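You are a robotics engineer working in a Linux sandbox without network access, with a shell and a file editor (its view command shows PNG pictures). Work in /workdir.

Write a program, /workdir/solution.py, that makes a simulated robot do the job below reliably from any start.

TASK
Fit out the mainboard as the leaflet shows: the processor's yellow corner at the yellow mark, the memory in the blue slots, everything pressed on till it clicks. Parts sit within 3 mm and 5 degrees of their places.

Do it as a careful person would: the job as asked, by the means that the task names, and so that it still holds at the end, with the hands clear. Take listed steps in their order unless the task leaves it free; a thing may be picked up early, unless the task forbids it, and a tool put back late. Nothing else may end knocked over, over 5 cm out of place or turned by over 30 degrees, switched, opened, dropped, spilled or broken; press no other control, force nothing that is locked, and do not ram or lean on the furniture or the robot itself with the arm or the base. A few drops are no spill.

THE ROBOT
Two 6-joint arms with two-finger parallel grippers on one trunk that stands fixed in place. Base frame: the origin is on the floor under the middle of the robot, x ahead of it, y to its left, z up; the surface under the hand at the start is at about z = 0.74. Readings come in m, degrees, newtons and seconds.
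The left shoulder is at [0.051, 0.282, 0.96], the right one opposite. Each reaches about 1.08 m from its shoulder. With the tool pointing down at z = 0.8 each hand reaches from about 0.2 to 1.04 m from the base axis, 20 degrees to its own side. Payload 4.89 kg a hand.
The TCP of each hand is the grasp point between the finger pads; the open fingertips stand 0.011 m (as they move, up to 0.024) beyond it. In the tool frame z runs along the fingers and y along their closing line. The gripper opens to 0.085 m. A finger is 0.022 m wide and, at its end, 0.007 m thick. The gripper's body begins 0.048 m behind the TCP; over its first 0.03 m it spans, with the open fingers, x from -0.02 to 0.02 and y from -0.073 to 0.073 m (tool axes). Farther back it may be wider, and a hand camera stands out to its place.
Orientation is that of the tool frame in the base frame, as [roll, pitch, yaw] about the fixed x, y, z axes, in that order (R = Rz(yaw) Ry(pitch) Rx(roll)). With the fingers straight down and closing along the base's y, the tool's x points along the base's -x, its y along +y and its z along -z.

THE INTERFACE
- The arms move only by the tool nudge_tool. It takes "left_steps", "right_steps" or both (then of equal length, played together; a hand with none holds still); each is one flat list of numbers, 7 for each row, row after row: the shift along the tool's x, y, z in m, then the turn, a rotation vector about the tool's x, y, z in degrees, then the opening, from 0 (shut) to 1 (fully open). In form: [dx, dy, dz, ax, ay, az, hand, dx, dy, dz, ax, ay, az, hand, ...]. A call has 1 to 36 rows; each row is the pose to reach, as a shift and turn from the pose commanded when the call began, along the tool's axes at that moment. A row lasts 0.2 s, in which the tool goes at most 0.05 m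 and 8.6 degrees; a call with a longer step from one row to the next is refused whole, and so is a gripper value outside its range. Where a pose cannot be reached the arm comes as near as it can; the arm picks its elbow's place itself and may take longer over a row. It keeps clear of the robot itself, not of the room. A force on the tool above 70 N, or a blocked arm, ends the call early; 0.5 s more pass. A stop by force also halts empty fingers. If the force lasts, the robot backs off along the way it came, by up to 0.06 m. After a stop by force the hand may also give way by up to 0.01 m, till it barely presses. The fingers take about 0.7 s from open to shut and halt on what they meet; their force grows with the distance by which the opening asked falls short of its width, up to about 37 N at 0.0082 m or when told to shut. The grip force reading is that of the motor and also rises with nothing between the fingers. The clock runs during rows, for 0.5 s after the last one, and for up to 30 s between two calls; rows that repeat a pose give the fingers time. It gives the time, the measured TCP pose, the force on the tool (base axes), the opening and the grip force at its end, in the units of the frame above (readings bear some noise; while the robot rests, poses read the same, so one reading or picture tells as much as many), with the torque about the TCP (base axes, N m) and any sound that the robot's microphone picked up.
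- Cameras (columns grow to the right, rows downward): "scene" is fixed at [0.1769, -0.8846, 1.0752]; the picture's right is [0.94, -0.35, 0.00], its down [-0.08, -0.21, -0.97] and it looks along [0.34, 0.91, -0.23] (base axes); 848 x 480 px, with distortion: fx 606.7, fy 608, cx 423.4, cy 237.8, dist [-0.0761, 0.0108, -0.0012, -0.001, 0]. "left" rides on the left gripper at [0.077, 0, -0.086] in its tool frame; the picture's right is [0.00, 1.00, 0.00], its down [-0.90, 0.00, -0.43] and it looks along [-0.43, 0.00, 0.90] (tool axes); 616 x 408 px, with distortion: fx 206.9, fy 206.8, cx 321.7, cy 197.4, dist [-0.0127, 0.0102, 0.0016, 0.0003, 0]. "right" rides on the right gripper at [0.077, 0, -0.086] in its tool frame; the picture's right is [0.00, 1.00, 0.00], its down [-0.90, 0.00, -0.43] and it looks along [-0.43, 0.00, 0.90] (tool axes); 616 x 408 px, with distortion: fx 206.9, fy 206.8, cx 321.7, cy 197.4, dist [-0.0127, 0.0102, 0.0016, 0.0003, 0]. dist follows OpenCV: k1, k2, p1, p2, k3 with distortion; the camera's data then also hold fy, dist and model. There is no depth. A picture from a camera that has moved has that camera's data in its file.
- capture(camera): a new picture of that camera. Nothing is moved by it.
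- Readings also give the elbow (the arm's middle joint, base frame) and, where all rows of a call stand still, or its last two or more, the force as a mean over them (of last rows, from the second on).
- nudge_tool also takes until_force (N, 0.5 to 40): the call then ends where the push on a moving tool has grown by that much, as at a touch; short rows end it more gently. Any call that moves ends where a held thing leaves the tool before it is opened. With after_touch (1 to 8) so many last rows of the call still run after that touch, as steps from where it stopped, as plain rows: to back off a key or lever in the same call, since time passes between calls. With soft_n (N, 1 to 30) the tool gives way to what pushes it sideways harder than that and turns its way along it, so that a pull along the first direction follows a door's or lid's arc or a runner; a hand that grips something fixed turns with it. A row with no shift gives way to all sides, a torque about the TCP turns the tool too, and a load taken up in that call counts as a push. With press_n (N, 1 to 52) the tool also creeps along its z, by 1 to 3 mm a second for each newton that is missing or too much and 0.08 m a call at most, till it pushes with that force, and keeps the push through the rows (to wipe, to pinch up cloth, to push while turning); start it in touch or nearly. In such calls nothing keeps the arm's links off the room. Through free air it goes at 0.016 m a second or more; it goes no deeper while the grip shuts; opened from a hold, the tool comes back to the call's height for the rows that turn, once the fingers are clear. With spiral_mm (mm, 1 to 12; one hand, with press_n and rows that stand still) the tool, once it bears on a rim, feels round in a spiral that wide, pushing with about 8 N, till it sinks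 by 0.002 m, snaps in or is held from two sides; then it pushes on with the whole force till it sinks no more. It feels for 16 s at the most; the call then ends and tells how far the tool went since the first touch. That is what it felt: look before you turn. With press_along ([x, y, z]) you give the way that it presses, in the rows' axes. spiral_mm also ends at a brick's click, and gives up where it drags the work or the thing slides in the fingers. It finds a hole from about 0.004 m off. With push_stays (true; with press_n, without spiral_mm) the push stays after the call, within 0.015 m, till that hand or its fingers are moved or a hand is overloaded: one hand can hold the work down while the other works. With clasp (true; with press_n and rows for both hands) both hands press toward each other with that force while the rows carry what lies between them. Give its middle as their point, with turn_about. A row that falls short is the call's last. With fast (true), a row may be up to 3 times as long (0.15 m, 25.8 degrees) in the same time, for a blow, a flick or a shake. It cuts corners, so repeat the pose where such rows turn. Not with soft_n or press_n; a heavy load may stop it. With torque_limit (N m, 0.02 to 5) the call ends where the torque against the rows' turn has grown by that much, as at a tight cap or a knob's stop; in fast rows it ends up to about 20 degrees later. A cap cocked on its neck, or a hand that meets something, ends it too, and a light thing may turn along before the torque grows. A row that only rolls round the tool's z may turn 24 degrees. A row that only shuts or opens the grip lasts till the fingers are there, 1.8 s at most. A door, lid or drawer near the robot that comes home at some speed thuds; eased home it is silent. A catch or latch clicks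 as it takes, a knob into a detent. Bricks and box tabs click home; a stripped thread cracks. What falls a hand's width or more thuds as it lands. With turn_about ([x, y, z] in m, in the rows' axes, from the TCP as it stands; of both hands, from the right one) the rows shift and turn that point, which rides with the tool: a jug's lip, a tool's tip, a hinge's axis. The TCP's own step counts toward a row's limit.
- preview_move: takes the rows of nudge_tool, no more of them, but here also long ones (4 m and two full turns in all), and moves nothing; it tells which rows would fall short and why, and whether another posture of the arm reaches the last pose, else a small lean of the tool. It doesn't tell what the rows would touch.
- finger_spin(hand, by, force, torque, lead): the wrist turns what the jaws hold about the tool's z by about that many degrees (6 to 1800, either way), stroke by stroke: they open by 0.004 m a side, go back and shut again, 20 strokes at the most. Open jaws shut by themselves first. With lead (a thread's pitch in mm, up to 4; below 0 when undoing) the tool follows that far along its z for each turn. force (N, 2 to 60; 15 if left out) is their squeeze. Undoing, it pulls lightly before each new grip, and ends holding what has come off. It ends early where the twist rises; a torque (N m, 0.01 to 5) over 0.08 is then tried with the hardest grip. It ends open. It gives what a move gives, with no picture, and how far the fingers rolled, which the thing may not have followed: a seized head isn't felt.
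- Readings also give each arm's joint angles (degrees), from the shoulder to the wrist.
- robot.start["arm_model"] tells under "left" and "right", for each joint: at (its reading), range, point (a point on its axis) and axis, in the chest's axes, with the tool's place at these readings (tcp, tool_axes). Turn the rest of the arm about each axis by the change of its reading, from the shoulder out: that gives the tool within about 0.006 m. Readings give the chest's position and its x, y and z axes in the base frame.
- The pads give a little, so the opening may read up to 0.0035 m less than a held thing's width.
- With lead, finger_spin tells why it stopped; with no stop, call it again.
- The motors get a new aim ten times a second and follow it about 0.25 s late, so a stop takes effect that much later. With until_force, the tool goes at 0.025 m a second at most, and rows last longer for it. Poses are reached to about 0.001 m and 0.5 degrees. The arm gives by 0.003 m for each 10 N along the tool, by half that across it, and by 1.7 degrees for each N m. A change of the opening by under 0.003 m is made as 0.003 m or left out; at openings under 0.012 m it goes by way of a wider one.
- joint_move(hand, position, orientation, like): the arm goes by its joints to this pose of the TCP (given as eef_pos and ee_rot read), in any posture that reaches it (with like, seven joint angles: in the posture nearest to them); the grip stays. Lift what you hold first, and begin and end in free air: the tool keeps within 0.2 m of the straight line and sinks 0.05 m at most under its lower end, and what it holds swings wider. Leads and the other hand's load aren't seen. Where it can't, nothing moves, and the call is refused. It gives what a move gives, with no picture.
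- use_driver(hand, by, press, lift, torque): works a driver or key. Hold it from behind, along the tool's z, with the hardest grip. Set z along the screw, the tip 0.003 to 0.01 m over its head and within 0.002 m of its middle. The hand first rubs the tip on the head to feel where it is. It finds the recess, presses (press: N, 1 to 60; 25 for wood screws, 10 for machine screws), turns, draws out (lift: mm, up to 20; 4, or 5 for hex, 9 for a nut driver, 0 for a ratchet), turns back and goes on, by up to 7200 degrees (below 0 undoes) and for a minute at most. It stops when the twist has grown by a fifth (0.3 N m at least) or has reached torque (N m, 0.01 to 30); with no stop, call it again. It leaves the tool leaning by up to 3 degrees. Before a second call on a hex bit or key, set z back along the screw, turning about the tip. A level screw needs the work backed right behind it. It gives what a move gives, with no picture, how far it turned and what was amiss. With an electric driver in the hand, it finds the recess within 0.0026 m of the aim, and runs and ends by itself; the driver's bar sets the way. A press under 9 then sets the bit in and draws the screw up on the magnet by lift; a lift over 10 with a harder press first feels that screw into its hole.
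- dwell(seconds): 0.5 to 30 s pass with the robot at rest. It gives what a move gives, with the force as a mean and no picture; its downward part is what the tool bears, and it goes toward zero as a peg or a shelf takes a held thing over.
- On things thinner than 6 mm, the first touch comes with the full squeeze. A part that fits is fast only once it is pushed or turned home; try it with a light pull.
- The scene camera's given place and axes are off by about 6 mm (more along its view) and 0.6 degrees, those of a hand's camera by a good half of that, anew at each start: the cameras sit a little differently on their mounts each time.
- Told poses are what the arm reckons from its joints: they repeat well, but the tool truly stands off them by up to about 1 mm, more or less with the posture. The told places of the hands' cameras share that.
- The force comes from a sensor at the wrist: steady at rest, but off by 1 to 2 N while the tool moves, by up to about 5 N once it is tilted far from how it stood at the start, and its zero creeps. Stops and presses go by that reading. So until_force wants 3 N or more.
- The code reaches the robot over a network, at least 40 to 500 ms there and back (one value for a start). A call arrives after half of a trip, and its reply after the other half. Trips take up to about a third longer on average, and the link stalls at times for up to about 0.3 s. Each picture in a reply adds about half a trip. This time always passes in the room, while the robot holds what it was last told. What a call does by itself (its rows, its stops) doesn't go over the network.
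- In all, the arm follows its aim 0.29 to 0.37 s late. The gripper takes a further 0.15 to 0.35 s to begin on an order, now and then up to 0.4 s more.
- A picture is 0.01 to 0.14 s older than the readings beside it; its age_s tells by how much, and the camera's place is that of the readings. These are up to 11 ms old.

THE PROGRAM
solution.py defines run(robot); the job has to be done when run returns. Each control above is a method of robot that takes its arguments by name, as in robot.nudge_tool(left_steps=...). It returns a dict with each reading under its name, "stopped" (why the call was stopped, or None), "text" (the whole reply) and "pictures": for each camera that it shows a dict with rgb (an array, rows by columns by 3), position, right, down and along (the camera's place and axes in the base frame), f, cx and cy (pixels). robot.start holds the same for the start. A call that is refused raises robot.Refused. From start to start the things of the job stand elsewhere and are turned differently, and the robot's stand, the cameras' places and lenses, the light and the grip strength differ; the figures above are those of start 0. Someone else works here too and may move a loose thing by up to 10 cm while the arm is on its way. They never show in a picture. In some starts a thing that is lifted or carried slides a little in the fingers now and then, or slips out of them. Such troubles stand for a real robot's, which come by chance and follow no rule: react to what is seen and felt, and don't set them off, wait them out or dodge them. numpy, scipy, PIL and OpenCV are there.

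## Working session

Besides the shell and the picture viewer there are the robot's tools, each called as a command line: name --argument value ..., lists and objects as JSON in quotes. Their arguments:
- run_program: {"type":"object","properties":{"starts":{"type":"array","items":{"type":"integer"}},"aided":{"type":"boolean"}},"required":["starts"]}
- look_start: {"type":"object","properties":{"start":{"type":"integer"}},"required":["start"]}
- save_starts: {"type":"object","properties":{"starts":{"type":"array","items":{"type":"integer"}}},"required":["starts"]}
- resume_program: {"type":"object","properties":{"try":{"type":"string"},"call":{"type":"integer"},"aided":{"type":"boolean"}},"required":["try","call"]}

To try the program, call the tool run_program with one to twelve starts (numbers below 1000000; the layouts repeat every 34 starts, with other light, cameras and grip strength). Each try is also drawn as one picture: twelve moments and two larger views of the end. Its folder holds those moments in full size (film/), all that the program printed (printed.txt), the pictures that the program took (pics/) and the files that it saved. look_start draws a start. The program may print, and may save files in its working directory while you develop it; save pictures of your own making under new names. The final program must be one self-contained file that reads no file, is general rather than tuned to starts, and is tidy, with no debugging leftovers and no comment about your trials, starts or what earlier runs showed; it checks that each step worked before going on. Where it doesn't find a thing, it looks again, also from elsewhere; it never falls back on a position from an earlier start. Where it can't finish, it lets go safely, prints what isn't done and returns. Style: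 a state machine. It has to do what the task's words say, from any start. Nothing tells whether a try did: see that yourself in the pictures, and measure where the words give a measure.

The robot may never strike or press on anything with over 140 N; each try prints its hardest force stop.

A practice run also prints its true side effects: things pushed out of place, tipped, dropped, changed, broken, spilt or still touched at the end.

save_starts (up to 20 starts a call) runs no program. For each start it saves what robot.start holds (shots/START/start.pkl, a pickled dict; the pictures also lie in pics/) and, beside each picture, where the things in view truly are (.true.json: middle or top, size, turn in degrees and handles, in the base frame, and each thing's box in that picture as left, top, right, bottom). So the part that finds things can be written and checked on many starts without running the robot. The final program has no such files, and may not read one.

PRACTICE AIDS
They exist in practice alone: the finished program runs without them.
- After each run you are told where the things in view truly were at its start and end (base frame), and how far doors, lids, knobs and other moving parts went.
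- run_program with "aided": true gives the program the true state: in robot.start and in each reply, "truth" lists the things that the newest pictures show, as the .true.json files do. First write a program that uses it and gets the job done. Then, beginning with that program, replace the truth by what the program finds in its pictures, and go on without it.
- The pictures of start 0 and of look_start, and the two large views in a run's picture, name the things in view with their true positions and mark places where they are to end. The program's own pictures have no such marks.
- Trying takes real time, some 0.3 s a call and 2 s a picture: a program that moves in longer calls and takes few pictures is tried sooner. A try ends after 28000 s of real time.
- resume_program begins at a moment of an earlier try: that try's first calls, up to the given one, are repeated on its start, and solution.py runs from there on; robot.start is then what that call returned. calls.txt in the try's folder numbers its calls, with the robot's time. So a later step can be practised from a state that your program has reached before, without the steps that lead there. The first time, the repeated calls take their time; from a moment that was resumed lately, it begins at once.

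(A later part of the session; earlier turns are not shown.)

```bash
cd /workdir/dev; cat build.py; cat trace.py; cat harness.py; cat mk; (time ./mk plain 0 34) 2>&1 | tail -20
```

```text
import sys,glob
src=''.join(open(f).read() for f in sorted(glob.glob('/workdir/dev/src/*.py')))
src=src.rstrip()+'\n'
open('/workdir/dev/core.py','w').write(src)
if len(sys.argv)>1:
    extra=''.join('\n\n'+open('/workdir/dev/'+f).read() for f in sys.argv[1:] if f!='final')
    open('/workdir/solution.py','w').write(src+extra)
import ast,builtins,symtable
def undefined(text):
    top=symtable.symtable(text,'s','exec');known={s.get_name() for s in top.get_symbols() if s.is_assigned() or s.is_imported() or s.is_namespace()}|set(dir(builtins))
    def walk(t):
        for s in t.get_symbols():
            if s.is_global() and s.is_referenced() and s.get_name() not in known: yield s.get_name()
        for c in t.get_children(): yield from walk(c)
    return set(walk(top))
if undefined(src): print('UNDEFINED',undefined(src))
import traceback
_F=open('trace.txt','w');JOB=[None]
def T(*a):
    r=BENCH[0].hands[0].robot;print('%4d %6.0f'%(r.n,r.last['time']),*a,file=_F,flush=True)
def B(p):
    b=BENCH[0].board;p=inv(b)@p if b is not None else p
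    return '[%.1f %.1f %.1f y%.1f t%.1f]'%(*spot(p),yaw_of(p),tilt_of(p))
def _desc(s):
    if s is None or s.pose is None: return '-'
    at=s.pose@s.grasp.hold;return '%s(w%.1f o%.0f y%.0f t%.0f c%.1f+%.1f)'%(s.hand.side[0],s.grasp.width,s.opening,yaw_of(at),tilt_of(at),s.cost,s.grasp.cost)
def _truth(J):
    if not J.part: return ''
    r=BENCH[0].hands[0].robot;L=[t for t in r.last.get('truth') or [] if J.part.kind.name in t['name']]
    if not L: return ''
    t=min(L,key=lambda t:norm(np.array(t['centre'])*1e3-J.part.middle))
    return 'truth-mine %s yaw %.1f tilt %.1f'%(np.array(t['centre'])*1e3-J.part.middle,t['yaw']+90,t['tilt'])
def _wrap_state(name):
    f=getattr(Job,name)
    def g(J):
        JOB[0]=J;TAG[0]=name;c=_t.process_time();T('==',name,J.part.kind.name if J.part else '')
        try: return f(J)
        except Exception as e:
            T('!!',repr(e),'' if isinstance(e,Setback) else traceback.format_exc(),[B(h.pose) for h in J.bench.hands]);raise
        finally:
            if name!='choose': T('   end cpu %.1f'%(_t.process_time()-c),B(J.part.pose) if J.part else '',_truth(J))
    setattr(Job,name,g)
for _s in State:
    if _s is not State.DONE: _wrap_state(_s.name.lower())
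def _wrap(owner,name,say):
    f=getattr(owner,name) if owner else globals()[name]
    def g(*a,**k):
        r=f(*a,**k);s=say(r,*a,**k)
        if s: T('  ',name,s)
        return r
    if owner: setattr(owner,name,g)
    else: globals()[name]=g
import sys as _sys
_wrap(None,'plan_route',lambda r,*a,**k:'NONE' if not r else _desc(r.start)+('=>' if r.final else '->')+_desc(r.goal)+(' taker '+_desc(r.taker) if r.taker else ''))
_wrap(None,'plan_fetch',lambda r,*a,**k:'' if _sys._getframe(2).f_code.co_name!='pick' else 'NONE' if not r else _desc(r.start))
_wrap(None,'search',lambda r,*a,**k:' '.join('%s q%.2f'%(B(f.pose),f.quality) for f in r[:1]) or 'nothing')
_wrap(None,'refine',lambda r,sh,p,*a,**k:'%s q%.2f moved %.1f %.1f'%(B(r.pose),r.quality,*apart(r.pose,p,sh.middle)) if _sys._getframe(2).f_code.co_name in ('aim','push_home') else '')
_wrap(None,'calibrate',lambda r,*a,**k:'mount %s board %s'%(step_between(np.eye(4),r[0])*[1,1,1,57.3,57.3,57.3],spot(r[1])))
_wrap(None,'register',lambda r,v,b:'%s'%(spot(r@b)-spot(b)))
_wrap(Hand,'feel',lambda r,h,d,f,*a,**k:'%s %.0f %gN -> %s %s F%s w%.1f clicks %d'%(h.side[0],d,f,r,B(h.pose),h.force,h.width,h.clicks))
_wrap(Hand,'grip',lambda r,h,o:'%s %.1f -> %.1f F%s'%(h.side[0],o,h.width,h.force))
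_wrap(None,'fit_in_hand',lambda r,k,h,p,v:'change %s q%.2f'%(step_between(inv(h)@k.guise(h@p)[1],inv(h)@r.pose,k.shape.middle)*[1,1,1,57.3,57.3,57.3],r.quality))
_wrap(Job,'fit_at',lambda r,J,g,v:'%s q%.2f moved %.1f %.1f'%(B(r.pose),r.quality,*apart(r.pose,g,J.part.kind.shape.middle)))
_wrap(Hand,'draw',lambda r,h,*a,**k:'%s %s w%.1f'%(r,B(h.pose),h.width))
_wrap(Job,'review',lambda r,J:'LEAN %s %s %.1f %s'%(J.part.kind.name,r.name,apart(J.source,J.part.pose)[1],_truth(J)))
_wrap(Hand,'rub',lambda r,h,*a,**k:'%s %s %s'%(a,B(h.pose),h.stopped))
_wrap(Changes,'weighed',lambda r,c,sh,f:'%.2f'%r.quality if _sys._getframe(2).f_code.co_name=='search' and 'self' in _sys._getframe(2).f_locals else '')
_fin=Job.finish
def _finish(J):
    if J.todo and J.part and SKIP:
        print('SKIP',J.part.kind.name);T('SKIP')
        if J.part.holder:
            try: J.lay_down()
            except Exception: return _fin(J)
        J.part.seated=True;J.todo.pop(0);return State.CHOOSE
    return _fin(J)
Job.finish=_finish;SKIP=True;Job.PATIENCE=8
_print=print
def print(*a,**k):
    if k or a[0] in('CRASH','calls'): return _print(*a,**k)
    T('PRINT',*a)
def run(robot):
    J=Job(Spy(robot))
    if 'PRE' in globals(): PRE(J)
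    try: J.run()
    except Exception as e: print('CRASH',repr(e))
    r=J.bench.hands[0].robot;print('calls',r.n,'time',r.last['time'])
    if r.last.get('truth') and J.bench.board is not None:
        TAG[0]='end';h=J.bench.hands[0];seen={};J.bench.rest(h.other)
        for y in (110,-110):
            J.bench.travel(h,J.bench.board@shift(-20,y,130));h.look()
            seen.update({(t['name'],*t['centre']):t for t in r.last['truth']})
        T('ENDTILT',len(seen),[(t['name'][:8],t['tilt']) for t in seen.values() if t['tilt']>1])
import pickle,time as _t
np.set_printoptions(precision=1,suppress=True,linewidth=200)
LOG=[];TRUTH={};TAG=['']
class Spy:
    def __init__(s,r): s.r=r;s.start=r.start;s.Refused=r.Refused;s.n=0;s.last=r.start
    def __getattr__(s,k):
        f=getattr(s.r,k)
        def g(**a):
            s.n+=1;r=f(**a);s.last={**s.last,**r};return r
        return g
_look=Hand.look
def _l(H):
    v=_look(H);v.i=H.robot.n
    LOG.append(dict(n=H.robot.n,tag=TAG[0],side=H.side,pose=v.pose,hands=[(h.pose,h.width) for h in (H,H.other)],gains=TABLE_GREY/np.median(H.table_colours,0),truth=H.robot.last.get('truth'),board=BENCH[0].board,
        fixtures=[(SHAPES.index(b.shape),b.pose) for b in BENCH[0].fixtures],parts=[(KINDS.index(p.kind),p.pose,bool(p.holder),p.seated) for p in BENCH[0].parts]))
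    pickle.dump(LOG,open('log.pkl','wb'));return v
Hand.look=_l
SHAPES=[BOARD,LEAFLET]+[r.shape for r in RACKS]
BENCH=[None];_bi=Bench.__init__
def _b(s,r): _bi(s,r);BENCH[0]=s
Bench.__init__=_b
#!/bin/bash
# mk mode first last
cd /workdir/dev; python3 build.py; export OMP_NUM_THREADS=1 OPENBLAS_NUM_THREADS=1; m=$(( ($2+$3)/2 ))
timeout 560 python3 mock.py $1 $2 $m > /tmp/a.txt 2>&1 & timeout 560 python3 mock.py $1 $m $3 > /tmp/b.txt 2>&1; wait
cat /tmp/a.txt /tmp/b.txt | sed -E 's/[a-z ]+, PICK: the fingers cannot get at it;//g; s/ +/ /g; s/heat sink//g' | cut -c1-${4:-230} | head -${5:-25}

real	2m13.661s
user	4m10.309s
sys	0m0.337s
```

```bash
cd /workdir; python3 dev/build.py harness.py trace.py
```

```text
(no output)
```

run_program --starts '[200,201,202,203,204,205,206,207,226,230,232,233]' --aided true

```text
start 200: the program ran to its end; ended at 1228 s after 644 calls; force stops 0; side effects: none; picture: runs/031_start200/film.png
truly, at the start (base frame, m): processor middle [0.564, -0.258, 0.756], turned -85.0 degrees; processor heat sink middle [0.691, -0.276, 0.758], turned -124.0 degrees; coin cell middle [0.563, -0.309, 0.756], turned -90.0 degrees; push pin middle [0.673, -0.375, 0.762], turned -90.0 degrees; push pin middle [0.713, -0.375, 0.762], turned -90.0 degrees; push pin middle [0.753, -0.375, 0.762], turned -90.0 degrees; push pin middle [0.793, -0.375, 0.762], turned -90.0 degrees; cooler fan middle [0.877, -0.231, 0.747], turned -120.0 degrees; memory stick middle [0.773, 0.269, 0.76], turned -90.0 degrees; memory stick middle [0.773, 0.233, 0.76], turned -90.0 degrees; memory stick middle [0.773, 0.197, 0.76], turned -90.0 degrees; memory stick middle [0.773, 0.161, 0.76], turned -90.0 degrees; red video card middle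 [0.624, 0.223, 0.784], turned -90.0 degrees; blue network card middle [0.566, 0.235, 0.784], turned -90.0 degrees; security module middle [0.568, 0.147, 0.757], turned -90.0 degrees; narrow heat sink middle [0.515, -0.01, 0.752], turned 125.0 degrees
truly, at the end (base frame, m): processor heat sink middle [0.748, -0.04, 0.786], turned -90.0 degrees; coin cell middle [0.613, -0.062, 0.765], turned -91.0 degrees; push pin middle [0.711, -0.077, 0.779], turned -55.0 degrees; push pin middle [0.711, -0.002, 0.778], turned -127.0 degrees; push pin middle [0.786, -0.078, 0.779], turned -129.0 degrees; cooler fan middle [0.748, -0.04, 0.806], turned -90.0 degrees; memory stick middle [0.755, 0.051, 0.778], turned -90.0 degrees; memory stick middle [0.755, 0.031, 0.778], turned -90.0 degrees; memory stick middle [0.755, -0.131, 0.778], turned -90.0 degrees; memory stick middle [0.755, -0.112, 0.778], turned -90.0 degrees; red video card middle [0.657, 0.008, 0.803], turned -90.0 degrees; blue network card middle [0.615, 0.042, 0.803], turned -90.0 degrees; security module middle [0.609, -0.022, 0.776], turned -90.0 degrees; narrow heat sink middle [0.817, -0.067, 0.774], turned 90.0 degrees; square heat sink middle [0.635, -0.124, 0.771], turned -90.0 degrees; small cooler rotor middle [0.748, -0.04, 0.807], turned to 0.9 degrees (shut 0.0, open 360.0)
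truly, parts that move: small cooler rotor turns from 0 (shut) to 360 (open) degrees: 0.9 at the start, 0.9 to 0.9 on the way, 0.9 at the end
calls 640 time 1221.3

start 201: the program ran to its end; ended at 4306 s after 2058 calls; force stops 0; side effects: none; picture: runs/031_start201/film.png
truly, at the start (base frame, m): processor middle [0.513, -0.249, 0.756], turned -90.0 degrees; processor heat sink middle [0.864, -0.308, 0.758], turned -161.0 degrees; coin cell middle [0.513, -0.309, 0.756], turned -90.0 degrees; push pin middle [0.623, -0.375, 0.762], turned -90.0 degrees; push pin middle [0.663, -0.375, 0.762], turned -90.0 degrees; push pin middle [0.703, -0.375, 0.762], turned -90.0 degrees; push pin middle [0.743, -0.375, 0.762], turned -90.0 degrees; cooler fan middle [0.52, -0.4, 0.747], turned -105.0 degrees; memory stick middle [0.723, 0.269, 0.76], turned -90.0 degrees; memory stick middle [0.723, 0.233, 0.76], turned -90.0 degrees; memory stick middle [0.723, 0.197, 0.76], turned -90.0 degrees; memory stick middle [0.723, 0.161, 0.76], turned -90.0 degrees; red video card middle [0.574, 0.223, 0.784], turned -90.0 degrees; blue network card middle [0.516, 0.235, 0.784], turned -90.0 degrees; security module middle [0.518, 0.147, 0.757], turned -90.0 degrees; narrow heat sink middle [0.507, 0.075, 0.752], turned 60.0 degrees
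truly, at the end (base frame, m): processor heat sink middle [0.698, -0.04, 0.786], turned -90.0 degrees; coin cell middle [0.598, -0.075, 0.762], turned -177.0 degrees; push pin middle [0.661, -0.077, 0.778], turned -63.0 degrees; push pin middle [0.661, -0.003, 0.778], turned -138.0 degrees; push pin middle [0.736, -0.078, 0.779], turned -127.0 degrees; cooler fan middle [0.698, -0.04, 0.806], turned -90.0 degrees; memory stick middle [0.705, 0.051, 0.778], turned -90.0 degrees; memory stick middle [0.705, 0.032, 0.778], turned -90.0 degrees; memory stick middle [0.705, -0.131, 0.778], turned -90.0 degrees; memory stick middle [0.705, -0.112, 0.778], turned -90.0 degrees; red video card middle [0.607, 0.008, 0.803], turned -90.0 degrees; blue network card middle [0.565, 0.042, 0.803], turned -90.0 degrees; security module middle [0.559, -0.022, 0.776], turned -90.0 degrees; narrow heat sink middle [0.767, -0.013, 0.774], turned 90.0 degrees; narrow heat sink middle [0.767, -0.067, 0.774], turned -90.0 degrees; square heat sink middle [0.585, -0.124, 0.771], turned 90.0 degrees
calls 2054 time 4299.3

start 202: the program ran to its end; ended at 1218 s after 589 calls; force stops 0; side effects: none; picture: runs/031_start202/film.png
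truly, at the start (base frame, m): processor middle [0.563, -0.299, 0.756], turned -90.0 degrees; processor heat sink middle [0.689, -0.312, 0.758], turned -79.0 degrees; coin cell middle [0.563, -0.359, 0.756], turned -90.0 degrees; push pin middle [0.673, -0.425, 0.762], turned -90.0 degrees; push pin middle [0.713, -0.425, 0.762], turned -90.0 degrees; push pin middle [0.753, -0.425, 0.762], turned -90.0 degrees; push pin middle [0.793, -0.425, 0.762], turned -90.0 degrees; cooler fan middle [0.921, -0.435, 0.747], turned 137.0 degrees; memory stick middle [0.773, 0.219, 0.76], turned -90.0 degrees; memory stick middle [0.773, 0.183, 0.76], turned -90.0 degrees; memory stick middle [0.773, 0.147, 0.76], turned -90.0 degrees; memory stick middle [0.773, 0.111, 0.76], turned -90.0 degrees; red video card middle [0.624, 0.173, 0.784], turned -90.0 degrees; blue network card middle [0.566, 0.185, 0.784], turned -90.0 degrees; security module middle [0.568, 0.097, 0.757], turned -90.0 degrees; narrow heat sink middle [0.634, 0.282, 0.752], turned 13.0 degrees
truly, at the end (base frame, m): processor heat sink middle [0.748, -0.09, 0.786], turned -90.0 degrees; coin cell middle [0.613, -0.112, 0.765], turned -97.0 degrees; push pin middle [0.711, -0.127, 0.779], turned -62.0 degrees; push pin middle [0.711, -0.052, 0.779], turned -125.0 degrees; push pin middle [0.786, -0.127, 0.778], turned -123.0 degrees; cooler fan middle [0.748, -0.09, 0.806], turned -90.0 degrees; memory stick middle [0.755, 0.001, 0.778], turned -90.0 degrees; memory stick middle [0.755, -0.018, 0.778], turned -90.0 degrees; memory stick middle [0.755, -0.181, 0.778], turned -90.0 degrees; memory stick middle [0.755, -0.162, 0.778], turned -90.0 degrees; red video card middle [0.657, -0.042, 0.803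], turned -90.0 degrees; blue network card middle [0.615, -0.008, 0.803], turned -90.0 degrees; security module middle [0.609, -0.072, 0.776], turned -90.0 degrees; narrow heat sink middle [0.817, -0.117, 0.774], turned 90.0 degrees; square heat sink middle [0.635, -0.174, 0.771], turned 90.0 degrees; small cooler rotor middle [0.748, -0.09, 0.807], turned to -16.9 degrees (shut 0.0, open 360.0)
truly, parts that move: small cooler rotor turns from 0 (shut) to 360 (open) degrees: -16.9 at the start, -16.9 to -16.9 on the way, -16.9 at the end
calls 584 time 1209.2

start 203: the program ran to its end; ended at 1285 s after 660 calls; force stops 0; side effects: none; picture: runs/031_start203/film.png
truly, at the start (base frame, m): processor middle [0.459, -0.291, 0.756], turned -87.0 degrees; processor heat sink middle [0.56, -0.347, 0.758], turned -173.0 degrees; coin cell middle [0.463, -0.359, 0.756], turned -90.0 degrees; push pin middle [0.573, -0.425, 0.762], turned -90.0 degrees; push pin middle [0.613, -0.425, 0.762], turned -90.0 degrees; push pin middle [0.653, -0.425, 0.762], turned -90.0 degrees; push pin middle [0.693, -0.425, 0.762], turned -90.0 degrees; cooler fan middle [0.817, -0.398, 0.747], turned -35.0 degrees; memory stick middle [0.673, 0.219, 0.76], turned -90.0 degrees; memory stick middle [0.673, 0.183, 0.76], turned -90.0 degrees; memory stick middle [0.673, 0.147, 0.76], turned -90.0 degrees; memory stick middle [0.673, 0.111, 0.76], turned -90.0 degrees; red video card middle [0.524, 0.173, 0.784], turned -90.0 degrees; blue network card middle [0.466, 0.185, 0.784], turned -90.0 degrees; security module middle [0.468, 0.097, 0.757], turned -90.0 degrees; narrow heat sink middle [0.414, 0.112, 0.752], turned -97.0 degrees
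truly, at the end (base frame, m): processor heat sink middle [0.648, -0.089, 0.786], turned -90.0 degrees; coin cell middle [0.513, -0.112, 0.765], turned 29.0 degrees; push pin middle [0.611, -0.127, 0.779], turned -52.0 degrees; push pin middle [0.611, -0.052, 0.778], turned -136.0 degrees; push pin middle [0.686, -0.127, 0.778], turned -128.0 degrees; cooler fan middle [0.648, -0.089, 0.806], turned -90.0 degrees; memory stick middle [0.655, 0.001, 0.778], turned -90.0 degrees; memory stick middle [0.655, -0.018, 0.778], turned -90.0 degrees; memory stick middle [0.655, -0.181, 0.778], turned -90.0 degrees; memory stick middle [0.655, -0.162, 0.778], turned -90.0 degrees; red video card middle [0.557, -0.042, 0.803], turned -90.0 degrees; blue network card middle [0.515, -0.008, 0.803], turned -90.0 degrees; security module middle [0.509, -0.072, 0.776], turned -90.0 degrees; narrow heat sink middle [0.717, -0.063, 0.774], turned 90.0 degrees; narrow heat sink middle [0.717, -0.117, 0.774], turned -90.0 degrees; square heat sink middle [0.535, -0.174, 0.771], turned 90.0 degrees
calls 655 time 1276.5

start 204: the program ran to its end; ended at 1702 s after 775 calls; force stops 0; side effects: none; picture: runs/031_start204/film.png
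truly, at the start (base frame, m): processor middle [0.366, -0.167, 0.754], turned -91.0 degrees; processor heat sink middle [0.583, -0.16, 0.758], turned 150.0 degrees; coin cell middle [0.363, -0.209, 0.756], turned -90.0 degrees; push pin middle [0.473, -0.275, 0.762], turned -90.0 degrees; push pin middle [0.513, -0.275, 0.762], turned -90.0 degrees; push pin middle [0.553, -0.275, 0.762], turned -90.0 degrees; push pin middle [0.593, -0.275, 0.762], turned -90.0 degrees; cooler fan middle [0.716, -0.299, 0.747], turned 120.0 degrees; memory stick middle [0.573, 0.369, 0.76], turned -90.0 degrees; memory stick middle [0.573, 0.333, 0.76], turned -90.0 degrees; memory stick middle [0.573, 0.297, 0.76], turned -90.0 degrees; memory stick middle [0.573, 0.261, 0.76], turned -90.0 degrees; red video card middle [0.424, 0.323, 0.784], turned -90.0 degrees; blue network card middle [0.366, 0.335, 0.784], turned -90.0 degrees; security module middle [0.368, 0.247, 0.757], turned -90.0 degrees; narrow heat sink middle [0.331, 0.135, 0.752], turned 97.0 degrees
truly, at the end (base frame, m): processor heat sink middle [0.548, 0.06, 0.786], turned 90.0 degrees; coin cell middle [0.413, 0.038, 0.765], turned -91.0 degrees; push pin middle [0.511, 0.023, 0.778], turned -43.0 degrees; push pin middle [0.511, 0.098, 0.778], turned -137.0 degrees; push pin middle [0.585, 0.023, 0.779], turned -133.0 degrees; cooler fan middle [0.548, 0.06, 0.806], turned -90.0 degrees; memory stick middle [0.555, 0.151, 0.778], turned -90.0 degrees; memory stick middle [0.555, 0.133, 0.778], turned -90.0 degrees; memory stick middle [0.555, -0.031, 0.778], turned -90.0 degrees; memory stick middle [0.555, -0.012, 0.778], turned -90.0 degrees; red video card middle [0.457, 0.108, 0.803], turned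 -90.0 degrees; blue network card middle [0.415, 0.142, 0.803], turned -90.0 degrees; security module middle [0.409, 0.078, 0.776], turned -90.0 degrees; narrow heat sink middle [0.617, 0.087, 0.774], turned 90.0 degrees; narrow heat sink middle [0.617, 0.033, 0.774], turned 90.0 degrees; square heat sink middle [0.435, -0.024, 0.771], turned -90.0 degrees
calls 771 time 1694.0

start 205: the program ran to its end; ended at 1196 s after 637 calls; force stops 0; side effects: none; picture: runs/031_start205/film.png
truly, at the start (base frame, m): processor middle [0.558, -0.193, 0.756], turned -82.0 degrees; processor heat sink middle [0.986, -0.231, 0.758], turned -56.0 degrees; coin cell middle [0.563, -0.259, 0.756], turned -90.0 degrees; push pin middle [0.673, -0.325, 0.762], turned -90.0 degrees; push pin middle [0.713, -0.325, 0.762], turned -90.0 degrees; push pin middle [0.753, -0.325, 0.762], turned -90.0 degrees; push pin middle [0.793, -0.325, 0.762], turned -90.0 degrees; cooler fan middle [0.802, -0.226, 0.747], turned 1.0 degrees; memory stick middle [0.773, 0.319, 0.76], turned -90.0 degrees; memory stick middle [0.773, 0.283, 0.76], turned -90.0 degrees; memory stick middle [0.773, 0.247, 0.76], turned -90.0 degrees; memory stick middle [0.773, 0.211, 0.76], turned -90.0 degrees; red video card middle [0.624, 0.273, 0.784], turned -90.0 degrees; blue network card middle [0.566, 0.285, 0.784], turned -90.0 degrees; security module middle [0.568, 0.197, 0.757], turned -90.0 degrees; narrow heat sink middle [0.547, -0.016, 0.752], turned 91.0 degrees
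truly, at the end (base frame, m): processor heat sink middle [0.748, 0.01, 0.786], turned -90.0 degrees; coin cell middle [0.613, -0.012, 0.765], turned -104.0 degrees; push pin middle [0.711, -0.027, 0.778], turned -60.0 degrees; push pin middle [0.711, 0.048, 0.778], turned -120.0 degrees; push pin middle [0.786, -0.027, 0.778], turned -140.0 degrees; cooler fan middle [0.748, 0.01, 0.806], turned -90.0 degrees; memory stick middle [0.755, 0.101, 0.778], turned -90.0 degrees; memory stick middle [0.755, 0.082, 0.778], turned -90.0 degrees; memory stick middle [0.755, -0.081, 0.778], turned -90.0 degrees; memory stick middle [0.755, -0.062, 0.778], turned -90.0 degrees; red video card middle [0.657, 0.058, 0.803], turned -90.0 degrees; blue network card middle [0.615, 0.092, 0.803], turned -90.0 degrees; security module middle [0.609, 0.028, 0.776], turned -91.0 degrees; narrow heat sink middle [0.817, -0.017, 0.774], turned 90.0 degrees; square heat sink middle [0.635, -0.074, 0.771], turned -90.0 degrees; small cooler rotor middle [0.748, 0.01, 0.807], turned to 16.8 degrees (shut 0.0, open 360.0)
truly, parts that move: small cooler rotor turns from 0 (shut) to 360 (open) degrees: 16.8 at the start, 16.8 to 16.8 on the way, 16.8 at the end
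calls 633 time 1189.1

start 206: the program ran to its end; ended at 1090 s after 595 calls; force stops 0; side effects: none; picture: runs/031_start206/film.png
truly, at the start (base frame, m): processor middle [0.463, -0.199, 0.756], turned -90.0 degrees; processor heat sink middle [0.575, -0.191, 0.758], turned 123.0 degrees; coin cell middle [0.459, -0.262, 0.756], turned -89.0 degrees; push pin middle [0.573, -0.325, 0.762], turned -90.0 degrees; push pin middle [0.613, -0.325, 0.762], turned -90.0 degrees; push pin middle [0.653, -0.325, 0.762], turned -90.0 degrees; push pin middle [0.693, -0.325, 0.762], turned -90.0 degrees; cooler fan middle [0.789, -0.209, 0.747], turned -115.0 degrees; memory stick middle [0.673, 0.319, 0.76], turned -90.0 degrees; memory stick middle [0.673, 0.283, 0.76], turned -90.0 degrees; memory stick middle [0.673, 0.247, 0.76], turned -90.0 degrees; memory stick middle [0.673, 0.211, 0.76], turned -90.0 degrees; red video card middle [0.524, 0.273, 0.784], turned -90.0 degrees; blue network card middle [0.466, 0.285, 0.784], turned -90.0 degrees; security module middle [0.468, 0.197, 0.757], turned -90.0 degrees; narrow heat sink middle [0.405, 0.137, 0.752], turned -113.0 degrees
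truly, at the end (base frame, m): processor heat sink middle [0.648, 0.01, 0.786], turned 90.0 degrees; coin cell middle [0.513, -0.012, 0.765], turned -80.0 degrees; push pin middle [0.611, -0.028, 0.778], turned -44.0 degrees; push pin middle [0.61, 0.048, 0.778], turned -134.0 degrees; push pin middle [0.686, -0.028, 0.778], turned -121.0 degrees; cooler fan middle [0.648, 0.01, 0.806], turned -90.0 degrees; memory stick middle [0.655, 0.101, 0.778], turned -90.0 degrees; memory stick middle [0.655, 0.082, 0.778], turned -90.0 degrees; memory stick middle [0.655, -0.081, 0.778], turned -90.0 degrees; memory stick middle [0.655, -0.062, 0.778], turned -90.0 degrees; red video card middle [0.557, 0.058, 0.803], turned -90.0 degrees; blue network card middle [0.515, 0.092, 0.803], turned -90.0 degrees; security module middle [0.509, 0.028, 0.776], turned -89.0 degrees; narrow heat sink middle [0.717, 0.037, 0.774], turned -90.0 degrees; narrow heat sink middle [0.717, -0.017, 0.774], turned 90.0 degrees; square heat sink middle [0.535, -0.074, 0.771], turned -90.0 degrees
calls 590 time 1082.3

start 207: the program ran to its end; ended at 1134 s after 575 calls; force stops 0; side effects: none; picture: runs/031_start207/film.png
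truly, at the start (base frame, m): processor middle [0.456, -0.148, 0.756], turned -87.0 degrees; processor heat sink middle [0.571, -0.14, 0.758], turned 65.0 degrees; coin cell middle [0.463, -0.209, 0.756], turned -90.0 degrees; push pin middle [0.573, -0.275, 0.762], turned -90.0 degrees; push pin middle [0.613, -0.275, 0.762], turned -90.0 degrees; push pin middle [0.653, -0.275, 0.762], turned -90.0 degrees; push pin middle [0.693, -0.275, 0.762], turned -90.0 degrees; cooler fan middle [0.706, -0.168, 0.747], turned 77.0 degrees; memory stick middle [0.673, 0.369, 0.76], turned -90.0 degrees; memory stick middle [0.673, 0.333, 0.76], turned -90.0 degrees; memory stick middle [0.673, 0.297, 0.76], turned -90.0 degrees; memory stick middle [0.673, 0.261, 0.76], turned -90.0 degrees; red video card middle [0.524, 0.323, 0.784], turned -90.0 degrees; blue network card middle [0.466, 0.335, 0.784], turned -90.0 degrees; security module middle [0.468, 0.247, 0.757], turned -90.0 degrees; narrow heat sink middle [0.441, 0.078, 0.752], turned -36.0 degrees
truly, at the end (base frame, m): processor heat sink middle [0.648, 0.06, 0.786], turned 90.0 degrees; coin cell middle [0.513, 0.038, 0.765], turned -90.0 degrees; push pin middle [0.611, 0.023, 0.778], turned -57.0 degrees; push pin middle [0.611, 0.098, 0.778], turned -132.0 degrees; push pin middle [0.686, 0.023, 0.778], turned -119.0 degrees; push pin middle [0.686, 0.098, 0.779], turned -57.0 degrees; cooler fan middle [0.648, 0.06, 0.806], turned -90.0 degrees; memory stick middle [0.655, 0.151, 0.778], turned -90.0 degrees; memory stick middle [0.655, 0.132, 0.778], turned -90.0 degrees; memory stick middle [0.655, -0.031, 0.778], turned -90.0 degrees; memory stick middle [0.655, -0.012, 0.778], turned -90.0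 degrees; red video card middle [0.557, 0.108, 0.803], turned -90.0 degrees; blue network card middle [0.515, 0.142, 0.803], turned -90.0 degrees; security module middle [0.509, 0.078, 0.776], turned -90.0 degrees; narrow heat sink middle [0.717, 0.033, 0.774], turned -90.0 degrees; narrow heat sink middle [0.717, 0.087, 0.774], turned -90.0 degrees
calls 571 time 1127.7

start 226: the program ran to its end; ended at 1425 s after 714 calls; force stops 0; side effects: none; picture: runs/031_start226/film.png
truly, at the start (base frame, m): processor middle [0.358, -0.314, 0.755], turned -94.0 degrees; processor heat sink middle [0.458, -0.333, 0.758], turned -171.0 degrees; coin cell middle [0.36, -0.36, 0.756], turned -92.0 degrees; push pin middle [0.473, -0.425, 0.762], turned -90.0 degrees; push pin middle [0.513, -0.425, 0.762], turned -90.0 degrees; push pin middle [0.553, -0.425, 0.762], turned -90.0 degrees; push pin middle [0.593, -0.425, 0.762], turned -90.0 degrees; cooler fan middle [0.559, -0.287, 0.747], turned -170.0 degrees; memory stick middle [0.573, 0.219, 0.76], turned -90.0 degrees; memory stick middle [0.573, 0.183, 0.76], turned -90.0 degrees; memory stick middle [0.573, 0.147, 0.76], turned -90.0 degrees; memory stick middle [0.573, 0.111, 0.76], turned -90.0 degrees; red video card middle [0.424, 0.173, 0.784], turned -90.0 degrees; blue network card middle [0.366, 0.185, 0.784], turned -90.0 degrees; security module middle [0.368, 0.097, 0.757], turned -90.0 degrees; narrow heat sink middle [0.352, -0.131, 0.752], turned 23.0 degrees
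truly, at the end (base frame, m): processor heat sink middle [0.548, -0.089, 0.786], turned -90.0 degrees; coin cell middle [0.413, -0.112, 0.765], turned -84.0 degrees; push pin middle [0.511, -0.127, 0.778], turned -112.0 degrees; push pin middle [0.511, -0.052, 0.778], turned -119.0 degrees; push pin middle [0.586, -0.127, 0.778], turned -135.0 degrees; cooler fan middle [0.548, -0.089, 0.806], turned -90.0 degrees; memory stick middle [0.555, 0.001, 0.778], turned -90.0 degrees; memory stick middle [0.555, -0.018, 0.778], turned -90.0 degrees; memory stick middle [0.555, -0.181, 0.778], turned -90.0 degrees; memory stick middle [0.555, -0.162, 0.778], turned -90.0 degrees; red video card middle [0.457, -0.042, 0.803], turned -90.0 degrees; blue network card middle [0.415, -0.008, 0.803], turned -90.0 degrees; security module middle [0.409, -0.072, 0.776], turned -90.0 degrees; narrow heat sink middle [0.617, -0.117, 0.774], turned -90.0 degrees; narrow heat sink middle [0.617, -0.063, 0.774], turned -90.0 degrees; square heat sink middle [0.435, -0.174, 0.771], turned -90.0 degrees
calls 709 time 1416.3

start 230: the program ran to its end; ended at 1359 s after 643 calls; force stops 0; side effects: none; picture: runs/031_start230/film.png
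truly, at the start (base frame, m): processor middle [0.412, -0.098, 0.756], turned -96.0 degrees; processor heat sink middle [0.585, -0.11, 0.758], turned 82.0 degrees; coin cell middle [0.413, -0.159, 0.756], turned -90.0 degrees; push pin middle [0.523, -0.225, 0.762], turned -90.0 degrees; push pin middle [0.563, -0.225, 0.762], turned -90.0 degrees; push pin middle [0.603, -0.225, 0.762], turned -90.0 degrees; push pin middle [0.643, -0.225, 0.762], turned -90.0 degrees; cooler fan middle [0.714, -0.1, 0.747], turned -150.0 degrees; memory stick middle [0.623, 0.419, 0.76], turned -90.0 degrees; memory stick middle [0.623, 0.383, 0.76], turned -90.0 degrees; memory stick middle [0.623, 0.347, 0.76], turned -90.0 degrees; memory stick middle [0.623, 0.311, 0.76], turned -90.0 degrees; red video card middle [0.474, 0.373, 0.784], turned -90.0 degrees; blue network card middle [0.416, 0.385, 0.784], turned -90.0 degrees; security module middle [0.418, 0.297, 0.757], turned -90.0 degrees; narrow heat sink middle [0.395, 0.065, 0.752], turned -174.0 degrees
truly, at the end (base frame, m): processor heat sink middle [0.598, 0.11, 0.786], turned 90.0 degrees; coin cell middle [0.463, 0.088, 0.765], turned -85.0 degrees; push pin middle [0.561, 0.073, 0.779], turned -39.0 degrees; push pin middle [0.561, 0.148, 0.778], turned -120.0 degrees; push pin middle [0.636, 0.073, 0.778], turned -116.0 degrees; cooler fan middle [0.598, 0.11, 0.806], turned -90.0 degrees; memory stick middle [0.605, 0.201, 0.778], turned -90.0 degrees; memory stick middle [0.605, 0.182, 0.778], turned -90.0 degrees; memory stick middle [0.605, 0.019, 0.778], turned -90.0 degrees; memory stick middle [0.605, 0.038, 0.778], turned -90.0 degrees; red video card middle [0.507, 0.158, 0.803], turned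 -90.0 degrees; blue network card middle [0.465, 0.192, 0.803], turned -90.0 degrees; security module middle [0.459, 0.128, 0.776], turned -90.0 degrees; narrow heat sink middle [0.667, 0.137, 0.774], turned -90.0 degrees; narrow heat sink middle [0.667, 0.083, 0.774], turned 90.0 degrees; square heat sink middle [0.485, 0.026, 0.771], turned 90.0 degrees
calls 639 time 1351.6

start 232: the program ran to its end; ended at 1499 s after 799 calls; force stops 0; side effects: none; picture: runs/031_start232/film.png
truly, at the start (base frame, m): processor middle [0.462, -0.191, 0.756], turned -92.0 degrees; processor heat sink middle [0.67, -0.189, 0.758], turned -84.0 degrees; coin cell middle [0.463, -0.259, 0.756], turned -90.0 degrees; push pin middle [0.573, -0.325, 0.762], turned -90.0 degrees; push pin middle [0.613, -0.325, 0.762], turned -90.0 degrees; push pin middle [0.653, -0.325, 0.762], turned -90.0 degrees; push pin middle [0.693, -0.325, 0.762], turned -90.0 degrees; cooler fan middle [0.819, -0.27, 0.747], turned 19.0 degrees; memory stick middle [0.673, 0.319, 0.76], turned -90.0 degrees; memory stick middle [0.673, 0.283, 0.76], turned -90.0 degrees; memory stick middle [0.673, 0.247, 0.76], turned -90.0 degrees; memory stick middle [0.673, 0.211, 0.76], turned -90.0 degrees; red video card middle [0.524, 0.273, 0.784], turned -90.0 degrees; blue network card middle [0.466, 0.285, 0.784], turned -90.0 degrees; security module middle [0.468, 0.197, 0.757], turned -90.0 degrees; narrow heat sink middle [0.444, 0.041, 0.752], turned 113.0 degrees
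truly, at the end (base frame, m): processor heat sink middle [0.648, 0.01, 0.786], turned -90.0 degrees; coin cell middle [0.513, -0.012, 0.765], turned 50.0 degrees; push pin middle [0.611, -0.027, 0.779], turned -65.0 degrees; push pin middle [0.611, 0.048, 0.778], turned -124.0 degrees; push pin middle [0.686, -0.028, 0.779], turned -127.0 degrees; push pin middle [0.686, 0.048, 0.779], turned -49.0 degrees; cooler fan middle [0.648, 0.01, 0.806], turned -90.0 degrees; memory stick middle [0.655, 0.101, 0.778], turned -90.0 degrees; memory stick middle [0.655, 0.081, 0.778], turned -90.0 degrees; memory stick middle [0.655, -0.081, 0.778], turned -90.0 degrees; memory stick middle [0.655, -0.062, 0.778], turned -90.0 degrees; red video card middle [0.557, 0.058, 0.803], turned -90.0 degrees; blue network card middle [0.515, 0.092, 0.803], turned -90.0 degrees; security module middle [0.509, 0.028, 0.776], turned -90.0 degrees; narrow heat sink middle [0.717, -0.017, 0.774], turned 90.0 degrees; narrow heat sink middle [0.717, 0.037, 0.774], turned -90.0 degrees
calls 795 time 1492.9

start 233: the program ran to its end; ended at 1073 s after 601 calls; force stops 0; side effects: none; picture: runs/031_start233/film.png
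truly, at the start (base frame, m): processor middle [0.407, -0.254, 0.756], turned -84.0 degrees; processor heat sink middle [0.498, -0.243, 0.758], turned 177.0 degrees; coin cell middle [0.413, -0.309, 0.756], turned -90.0 degrees; push pin middle [0.523, -0.375, 0.762], turned -90.0 degrees; push pin middle [0.563, -0.375, 0.762], turned -90.0 degrees; push pin middle [0.603, -0.375, 0.762], turned -90.0 degrees; push pin middle [0.643, -0.375, 0.762], turned -90.0 degrees; cooler fan middle [0.79, -0.266, 0.747], turned -114.0 degrees; memory stick middle [0.623, 0.269, 0.76], turned -90.0 degrees; memory stick middle [0.623, 0.233, 0.76], turned -90.0 degrees; memory stick middle [0.623, 0.197, 0.76], turned -90.0 degrees; memory stick middle [0.623, 0.161, 0.76], turned -90.0 degrees; red video card middle [0.474, 0.223, 0.784], turned -90.0 degrees; blue network card middle [0.416, 0.235, 0.784], turned -90.0 degrees; security module middle [0.418, 0.147, 0.757], turned -90.0 degrees; narrow heat sink middle [0.642, 0.109, 0.752], turned 2.0 degrees
truly, at the end (base frame, m): processor heat sink middle [0.598, -0.04, 0.786], turned 90.0 degrees; coin cell middle [0.463, -0.062, 0.765], turned -88.0 degrees; push pin middle [0.561, -0.077, 0.778], turned -59.0 degrees; push pin middle [0.561, -0.003, 0.778], turned -120.0 degrees; push pin middle [0.636, -0.078, 0.778], turned -135.0 degrees; cooler fan middle [0.598, -0.04, 0.806], turned -90.0 degrees; memory stick middle [0.605, 0.051, 0.778], turned -90.0 degrees; memory stick middle [0.605, 0.032, 0.778], turned -90.0 degrees; memory stick middle [0.605, -0.131, 0.778], turned -90.0 degrees; memory stick middle [0.605, -0.112, 0.778], turned -90.0 degrees; red video card middle [0.507, 0.008, 0.803],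 turned -90.0 degrees; blue network card middle [0.465, 0.042, 0.803], turned -90.0 degrees; security module middle [0.459, -0.022, 0.776], turned -90.0 degrees; narrow heat sink middle [0.667, -0.067, 0.774], turned 90.0 degrees; narrow heat sink middle [0.667, -0.013, 0.774], turned -90.0 degrees; square heat sink middle [0.485, -0.124, 0.771], turned -90.0 degrees
calls 597 time 1066.5
```

```bash
cd /workdir; for r in runs/031*; do echo $r; grep -E "PRINT|ENDTILT|SKIP" $r/trace.txt | cut -c1-200; done
```

```text
runs/031_start200
 229    456 PRINT cooler fan, PICK: it is no longer where it was seen
 464    894 PRINT memory stick, INSERT: it stands 9.9 mm above its seat
 640   1221 PRINT the mainboard is fitted out
 644   1228 ENDTILT 16 [('push pin', 3), ('push pin', 2), ('push pin', 2)]
runs/031_start201
 481    922 PRINT coin cell, PUSH_HOME: it does not click
 617   1216 PRINT coin cell, SEARCH: it is not in sight
 770   1539 PRINT coin cell, SEARCH: it is not in sight
 926   1875 PRINT coin cell, SLIDE_OUT: the fingers could not get around it
1090   2239 PRINT coin cell, SEARCH: it is not in sight
1257   2607 PRINT coin cell, SEARCH: it is not in sight
1443   3016 PRINT coin cell, SEARCH: it is not in sight
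1637   3452 PRINT coin cell, SEARCH: it is not in sight
1831   3900 PRINT coin cell, SEARCH: it is not in sight
1831   3900 PRINT SKIP coin cell
1831   3900 SKIP
1881   3991 PRINT video card, INSERT: it stands 8.1 mm above its seat
1909   4043 PRINT video card, INSERT: it stands 7.7 mm above its seat
1942   4101 PRINT video card, INSERT: it stands 7.9 mm above its seat
1975   4159 PRINT video card, INSERT: it stands 6.4 mm above its seat
2054   4299 PRINT the mainboard is fitted out
2058   4306 ENDTILT 16 [('push pin', 2)]
runs/031_start202
 584   1209 PRINT the mainboard is fitted out
 589   1218 ENDTILT 16 [('push pin', 2), ('push pin', 2), ('memory s', 2)]
runs/031_start203
 481    958 PRINT coin cell, PUSH_HOME: its seat is empty
 655   1276 PRINT the mainboard is fitted out
 660   1285 ENDTILT 16 [('push pin', 2), ('push pin', 2), ('memory s', 2)]
runs/031_start204
 367    830 PRINT memory stick, INSERT: it slipped out of the fingers
 421    942 PRINT memory stick, PICK: the fingers closed to 6.4 mm instead of 31.2 mm
 771   1694 PRINT the mainboard is fitted out
 775   1701 ENDTILT 16 [('push pin', 3), ('memory s', 2)]
runs/031_start205
 106    212 PRINT processor heat sink, PICK: it is no longer where it was seen
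 160    299 PRINT processor heat sink, INSERT: no free way leads there
 633   1189 PRINT the mainboard is fitted out
 637   1196 ENDTILT 16 []
runs/031_start206
 590   1082 PRINT the mainboard is fitted out
 595   1090 ENDTILT 16 [('memory s', 2), ('memory s', 2)]
runs/031_start207
 571   1128 PRINT the mainboard is fitted out
 575   1134 ENDTILT 16 [('push pin', 2)]
runs/031_start226
 113    234 PRINT processor, PICK: it slipped out of the fingers
 269    553 PRINT push pin, INSERT: it slipped out of the fingers
 709   1416 PRINT the mainboard is fitted out
 714   1425 ENDTILT 16 []
runs/031_start230
 237    522 PRINT cooler fan, INSERT: it stands 7.5 mm above its seat
 268    587 PRINT square heat sink, PICK: it slipped out of the fingers
 305    666 PRINT narrow heat sink, PICK: it does not come free
 431    931 PRINT memory stick, INSERT: it stands 8.0 mm above its seat
 471   1014 PRINT memory stick, INSERT: it stands 7.8 mm above its seat
 639   1352 PRINT the mainboard is fitted out
 643   1358 ENDTILT 16 [('push pin', 2)]
runs/031_start232
 273    522 PRINT square heat sink, INSERT: it stands 3.1 mm above its seat
 379    731 PRINT memory stick, INSERT: it slipped out of the fingers
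 436    832 PRINT memory stick, SLIDE_OUT: the fingers could not get around it
 598   1144 PRINT coin cell, PUSH_HOME: its seat is empty
 795   1493 PRINT the mainboard is fitted out
 799   1499 ENDTILT 16 [('push pin', 2), ('push pin', 2), ('memory s', 2), ('memory s', 3)]
runs/031_start233
 597   1066 PRINT the mainboard is fitted out
 601   1073 ENDTILT 16 [('push pin', 2), ('memory s', 2)]
```

```bash
cd /workdir; for s in 201 203 232; do echo "#### $s"; awk '/== locate coin/{f=1} f{print} /PRINT coin/{if(f) exit}' runs/031_start$s/trace.txt | cut -c1-190; done
```

```text
#### 201
 450    863 == locate coin cell
 457    874    fit_at [-149.9 -269.0 -5.4 y3.8 t0.0] q0.90 moved 1.0 3.9
 457    874    end cpu 0.4 [-149.9 -269.0 -5.4 y3.8 t0.0] truth-mine [-0.1  0.6 -0.6] yaw 0.0 tilt 0.0
 457    874 == pick coin cell
 457    874    plan_route r(w20.0 o42 y4 t0 c0.0+0.0)=>r(w20.0 o26 y0 t0 c0.8+0.0)
 459    877    refine [-150.1 -269.0 -5.4 y-176.2 t0.0] q0.86 moved 0.1 0.0
 460    881    feel r 45 5N -> False [-150.3 -269.3 14.6 y3.7 t0.1] F[ 1.1 -0.4  2.4] w41.4 clicks 7
 461    883    grip r 0.0 -> 20.0 F[ 1.1 -0.6  2. ]
 462    886    draw True [-150.2 -269.1 44.1 y3.7 t0.1] w20.0
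 462    886    plan_route r(w20.0 o26 y-0 t0 c0.7+0.0)=>r(w20.0 o26 y-0 t0 c0.7+0.0)
 462    886    end cpu 0.5 [-150.0 -268.8 24.1 y-176.2 t0.0] truth-mine [-0.   0.4 -1.1] yaw 0.0 tilt 2.0
 462    886 == insert coin cell
 466    894    register [ 0.3  0.  -0.1]
 469    898    feel r 22 5N -> True [-100.5 -22.7 28.9 y-0.4 t0.1] F[ 0.5 -0.6  2.4] w20.0 clicks 7
 470    900    grip r 20.8 -> 21.1 F[ 0.4 -0.4  1.8]
 471    902    grip r 26.0 -> 25.9 F[ 0.6 -0.8  1.5]
 472    904    feel r 45 20N -> False [-100.8 -22.6 73.4 y0.1 t0.1] F[-0.3  0.   0.7] w25.9 clicks 7
 472    904    end cpu 0.1 [-100.0 -22.0 3.5 y180.0 t0.0] truth-mine [48.1 -6.4  4.5] yaw 235.0 tilt 90.0
 472    904 == push_home coin cell
 473    906    grip r 0.0 -> 0.0 F[-0.2  0.   0.8]
 477    915    feel r 17 5N -> True [-99.9 -21.6 28.8 y45.2 t0.1] F[ 0.8 -0.1  2. ] w0.0 clicks 7
 478    917    feel r 14 22N -> True [-99.9 -21.6 28.8 y45.2 t0.1] F[1.2 0.2 2.6] w0.0 clicks 7
 479    920    feel r 22 34N -> True [-99.9 -21.6 28.8 y45.2 t0.1] F[1.  0.1 3.2] w0.0 clicks 7
 481    922 !! Setback('it does not click')  ['[-242.6 520.5 240.2 y-0.0 t0.2]', '[-100.0 -22.0 74.5 y44.7 t0.3]']
 481    922    end cpu 0.1 [-100.0 -22.0 3.5 y180.0 t0.0] truth-mine [48.1 -6.4  4.5] yaw 235.0 tilt 90.0
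 481    922 PRINT coin cell, PUSH_HOME: it does not click
#### 203
 446    891 == locate coin cell
 453    903    fit_at [-149.5 -269.1 -5.0 y1.5 t0.0] q0.88 moved 2.0 1.6
 453    903    end cpu 0.3 [-149.5 -269.1 -5.0 y1.5 t0.0] truth-mine [-1.   1.2 -2. ] yaw 0.0 tilt 0.0
 453    903 == pick coin cell
 453    903    plan_route r(w20.0 o42 y2 t0 c0.0+0.0)=>r(w20.0 o26 y0 t0 c0.8+0.0)
 455    906    refine [-149.6 -269.2 -5.0 y-178.5 t0.0] q0.83 moved 0.1 0.0
 457    912    feel r 45 5N -> False [-149.1 -268.6 14.7 y1.5 t0.1] F[-0.1  0.3  0.5] w42.4 clicks 7
 458    914    grip r 0.0 -> 19.9 F[0.2 0.4 0.8]
 459    917    draw True [-149.5 -268.7 44.8 y1.5 t0.1] w19.9
 459    917    plan_route r(w19.9 o26 y0 t0 c0.8+0.0)=>r(w19.9 o26 y0 t0 c0.8+0.0)
 459    917    end cpu 0.5 [-149.9 -269.3 25.1 y-178.5 t0.0] truth-mine [-0.6  2.3 -2.1] yaw 0.0 tilt 2.0
 459    917 == insert coin cell
 463    925    register [ 0.2  0.3 -0.6]
 467    931    feel r 22 5N -> True [-99.3 -21.9 28.5 y-0.0 t0.3] F[0.2 0.  0.6] w19.9 clicks 7
 471    937    grip r 20.7 -> 21.2 F[0.6 0.4 0.8]
 472    938    grip r 25.9 -> 26.5 F[0.6 0.2 0.6]
 473    941    feel r 45 20N -> False [-100.3 -21.7 74.0 y-0.1 t0.4] F[0.7 0.3 0.3] w26.5 clicks 7
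 473    941    end cpu 0.1 [-100.0 -22.0 3.5 y180.0 t0.0] truth-mine [17.8  6.  -2.4] yaw 187.0 tilt 19.0
 473    941 == push_home coin cell
 474    943    grip r 0.0 -> 0.0 F[0.5 0.4 0.2]
 478    951    feel r 17 5N -> True [-99.3 -22.1 31.7 y45.1 t0.3] F[0.  0.4 1.5] w0.0 clicks 7
 479    954    feel r 17 22N -> True [-99.7 -22.2 28.1 y45.1 t0.4] F[0.2 0.3 2.3] w0.0 clicks 7
 480    957    feel r 22 34N -> True [-99.6 -22.3 28.1 y45.1 t0.2] F[ 0.1 -0.4  3.3] w0.0 clicks 7
 481    958 !! Setback('its seat is empty')  ['[-192.3 571.3 239.3 y-0.2 t0.2]', '[-100.0 -22.2 74.5 y45.1 t0.4]']
 481    958    end cpu 0.1 [-100.0 -22.0 3.5 y180.0 t0.0] truth-mine [24.8  8.  -4.4] yaw 184.0 tilt 0.0
 481    958 PRINT coin cell, PUSH_HOME: its seat is empty
#### 232
 566   1084 == locate coin cell
 573   1095    fit_at [-148.8 -269.4 -5.3 y-0.1 t0.0] q0.86 moved 1.9 0.6
 573   1095    end cpu 0.3 [-148.8 -269.4 -5.3 y-0.1 t0.0] truth-mine [-0.2  0.6 -1.6] yaw 0.0 tilt 0.0
 573   1095 == pick coin cell
 573   1095    plan_route r(w20.0 o42 y-0 t0 c0.0+0.0)=>r(w20.0 o26 y-0 t0 c0.8+0.0)
 575   1097    refine [-148.7 -269.5 -5.3 y-0.1 t0.0] q0.84 moved 0.1 0.0
 579   1105    feel r 45 5N -> False [-149.1 -269.8 14.6 y-0.1 t0.2] F[ 0.4 -0.4  0.4] w42.4 clicks 8
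 580   1107    grip r 0.0 -> 19.9 F[ 0.6 -0.6  0.4]
 581   1110    draw True [-149.1 -269.7 44.6 y-0.3 t0.2] w19.9
 581   1110    plan_route r(w19.9 o26 y-0 t0 c0.7+0.0)=>r(w19.9 o26 y-0 t0 c0.7+0.0)
 581   1110    end cpu 0.4 [-148.7 -269.4 24.7 y-0.1 t0.0] truth-mine [-0.3 -0.4 -1.6] yaw 0.0 tilt 2.0
 581   1110 == insert coin cell
 585   1117    register [0.  0.4 0. ]
 587   1121    feel r 22 5N -> True [-100.7 -22.5 28.5 y-0.3 t0.4] F[0.6 0.3 0.7] w19.9 clicks 8
 588   1123    grip r 20.7 -> 21.6 F[ 0.5 -0.2  0.1]
 589   1124    grip r 25.9 -> 26.5 F[0.3 0.2 0. ]
 590   1127    feel r 45 20N -> False [-99.9 -22.1 73.5 y-0.3 t0.4] F[-0.4  0.  -0.8] w26.5 clicks 8
 590   1127    end cpu 0.1 [-100.0 -22.0 3.5 y0.0 t0.0] truth-mine [  7.7 -14.8  -1.4] yaw 99.0 tilt 22.0
 590   1127 == push_home coin cell
 591   1128    grip r 0.0 -> 0.0 F[-0.3  0.  -0.6]
 595   1137    feel r 17 5N -> True [-100.0 -21.7 28.1 y45.1 t0.4] F[-0.3 -0.2  1.4] w0.0 clicks 8
 596   1139    feel r 13 22N -> True [-100.1 -21.8 28.1 y45.1 t0.5] F[0.6 0.  1. ] w0.0 clicks 8
 597   1142    feel r 22 34N -> True [-100.0 -21.7 28.1 y45.1 t0.6] F[-0.1  0.   2.1] w0.0 clicks 8
 598   1144 !! Setback('its seat is empty')  ['[-193.3 469.3 241.7 y-0.1 t0.3]', '[-100.1 -22.4 74.8 y45.1 t0.3]']
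 598   1144    end cpu 0.0 [-100.0 -22.0 3.5 y0.0 t0.0] truth-mine [  7.7 -14.8  -1.4] yaw 99.0 tilt 22.0
 598   1144 PRINT coin cell, PUSH_HOME: its seat is empty
```

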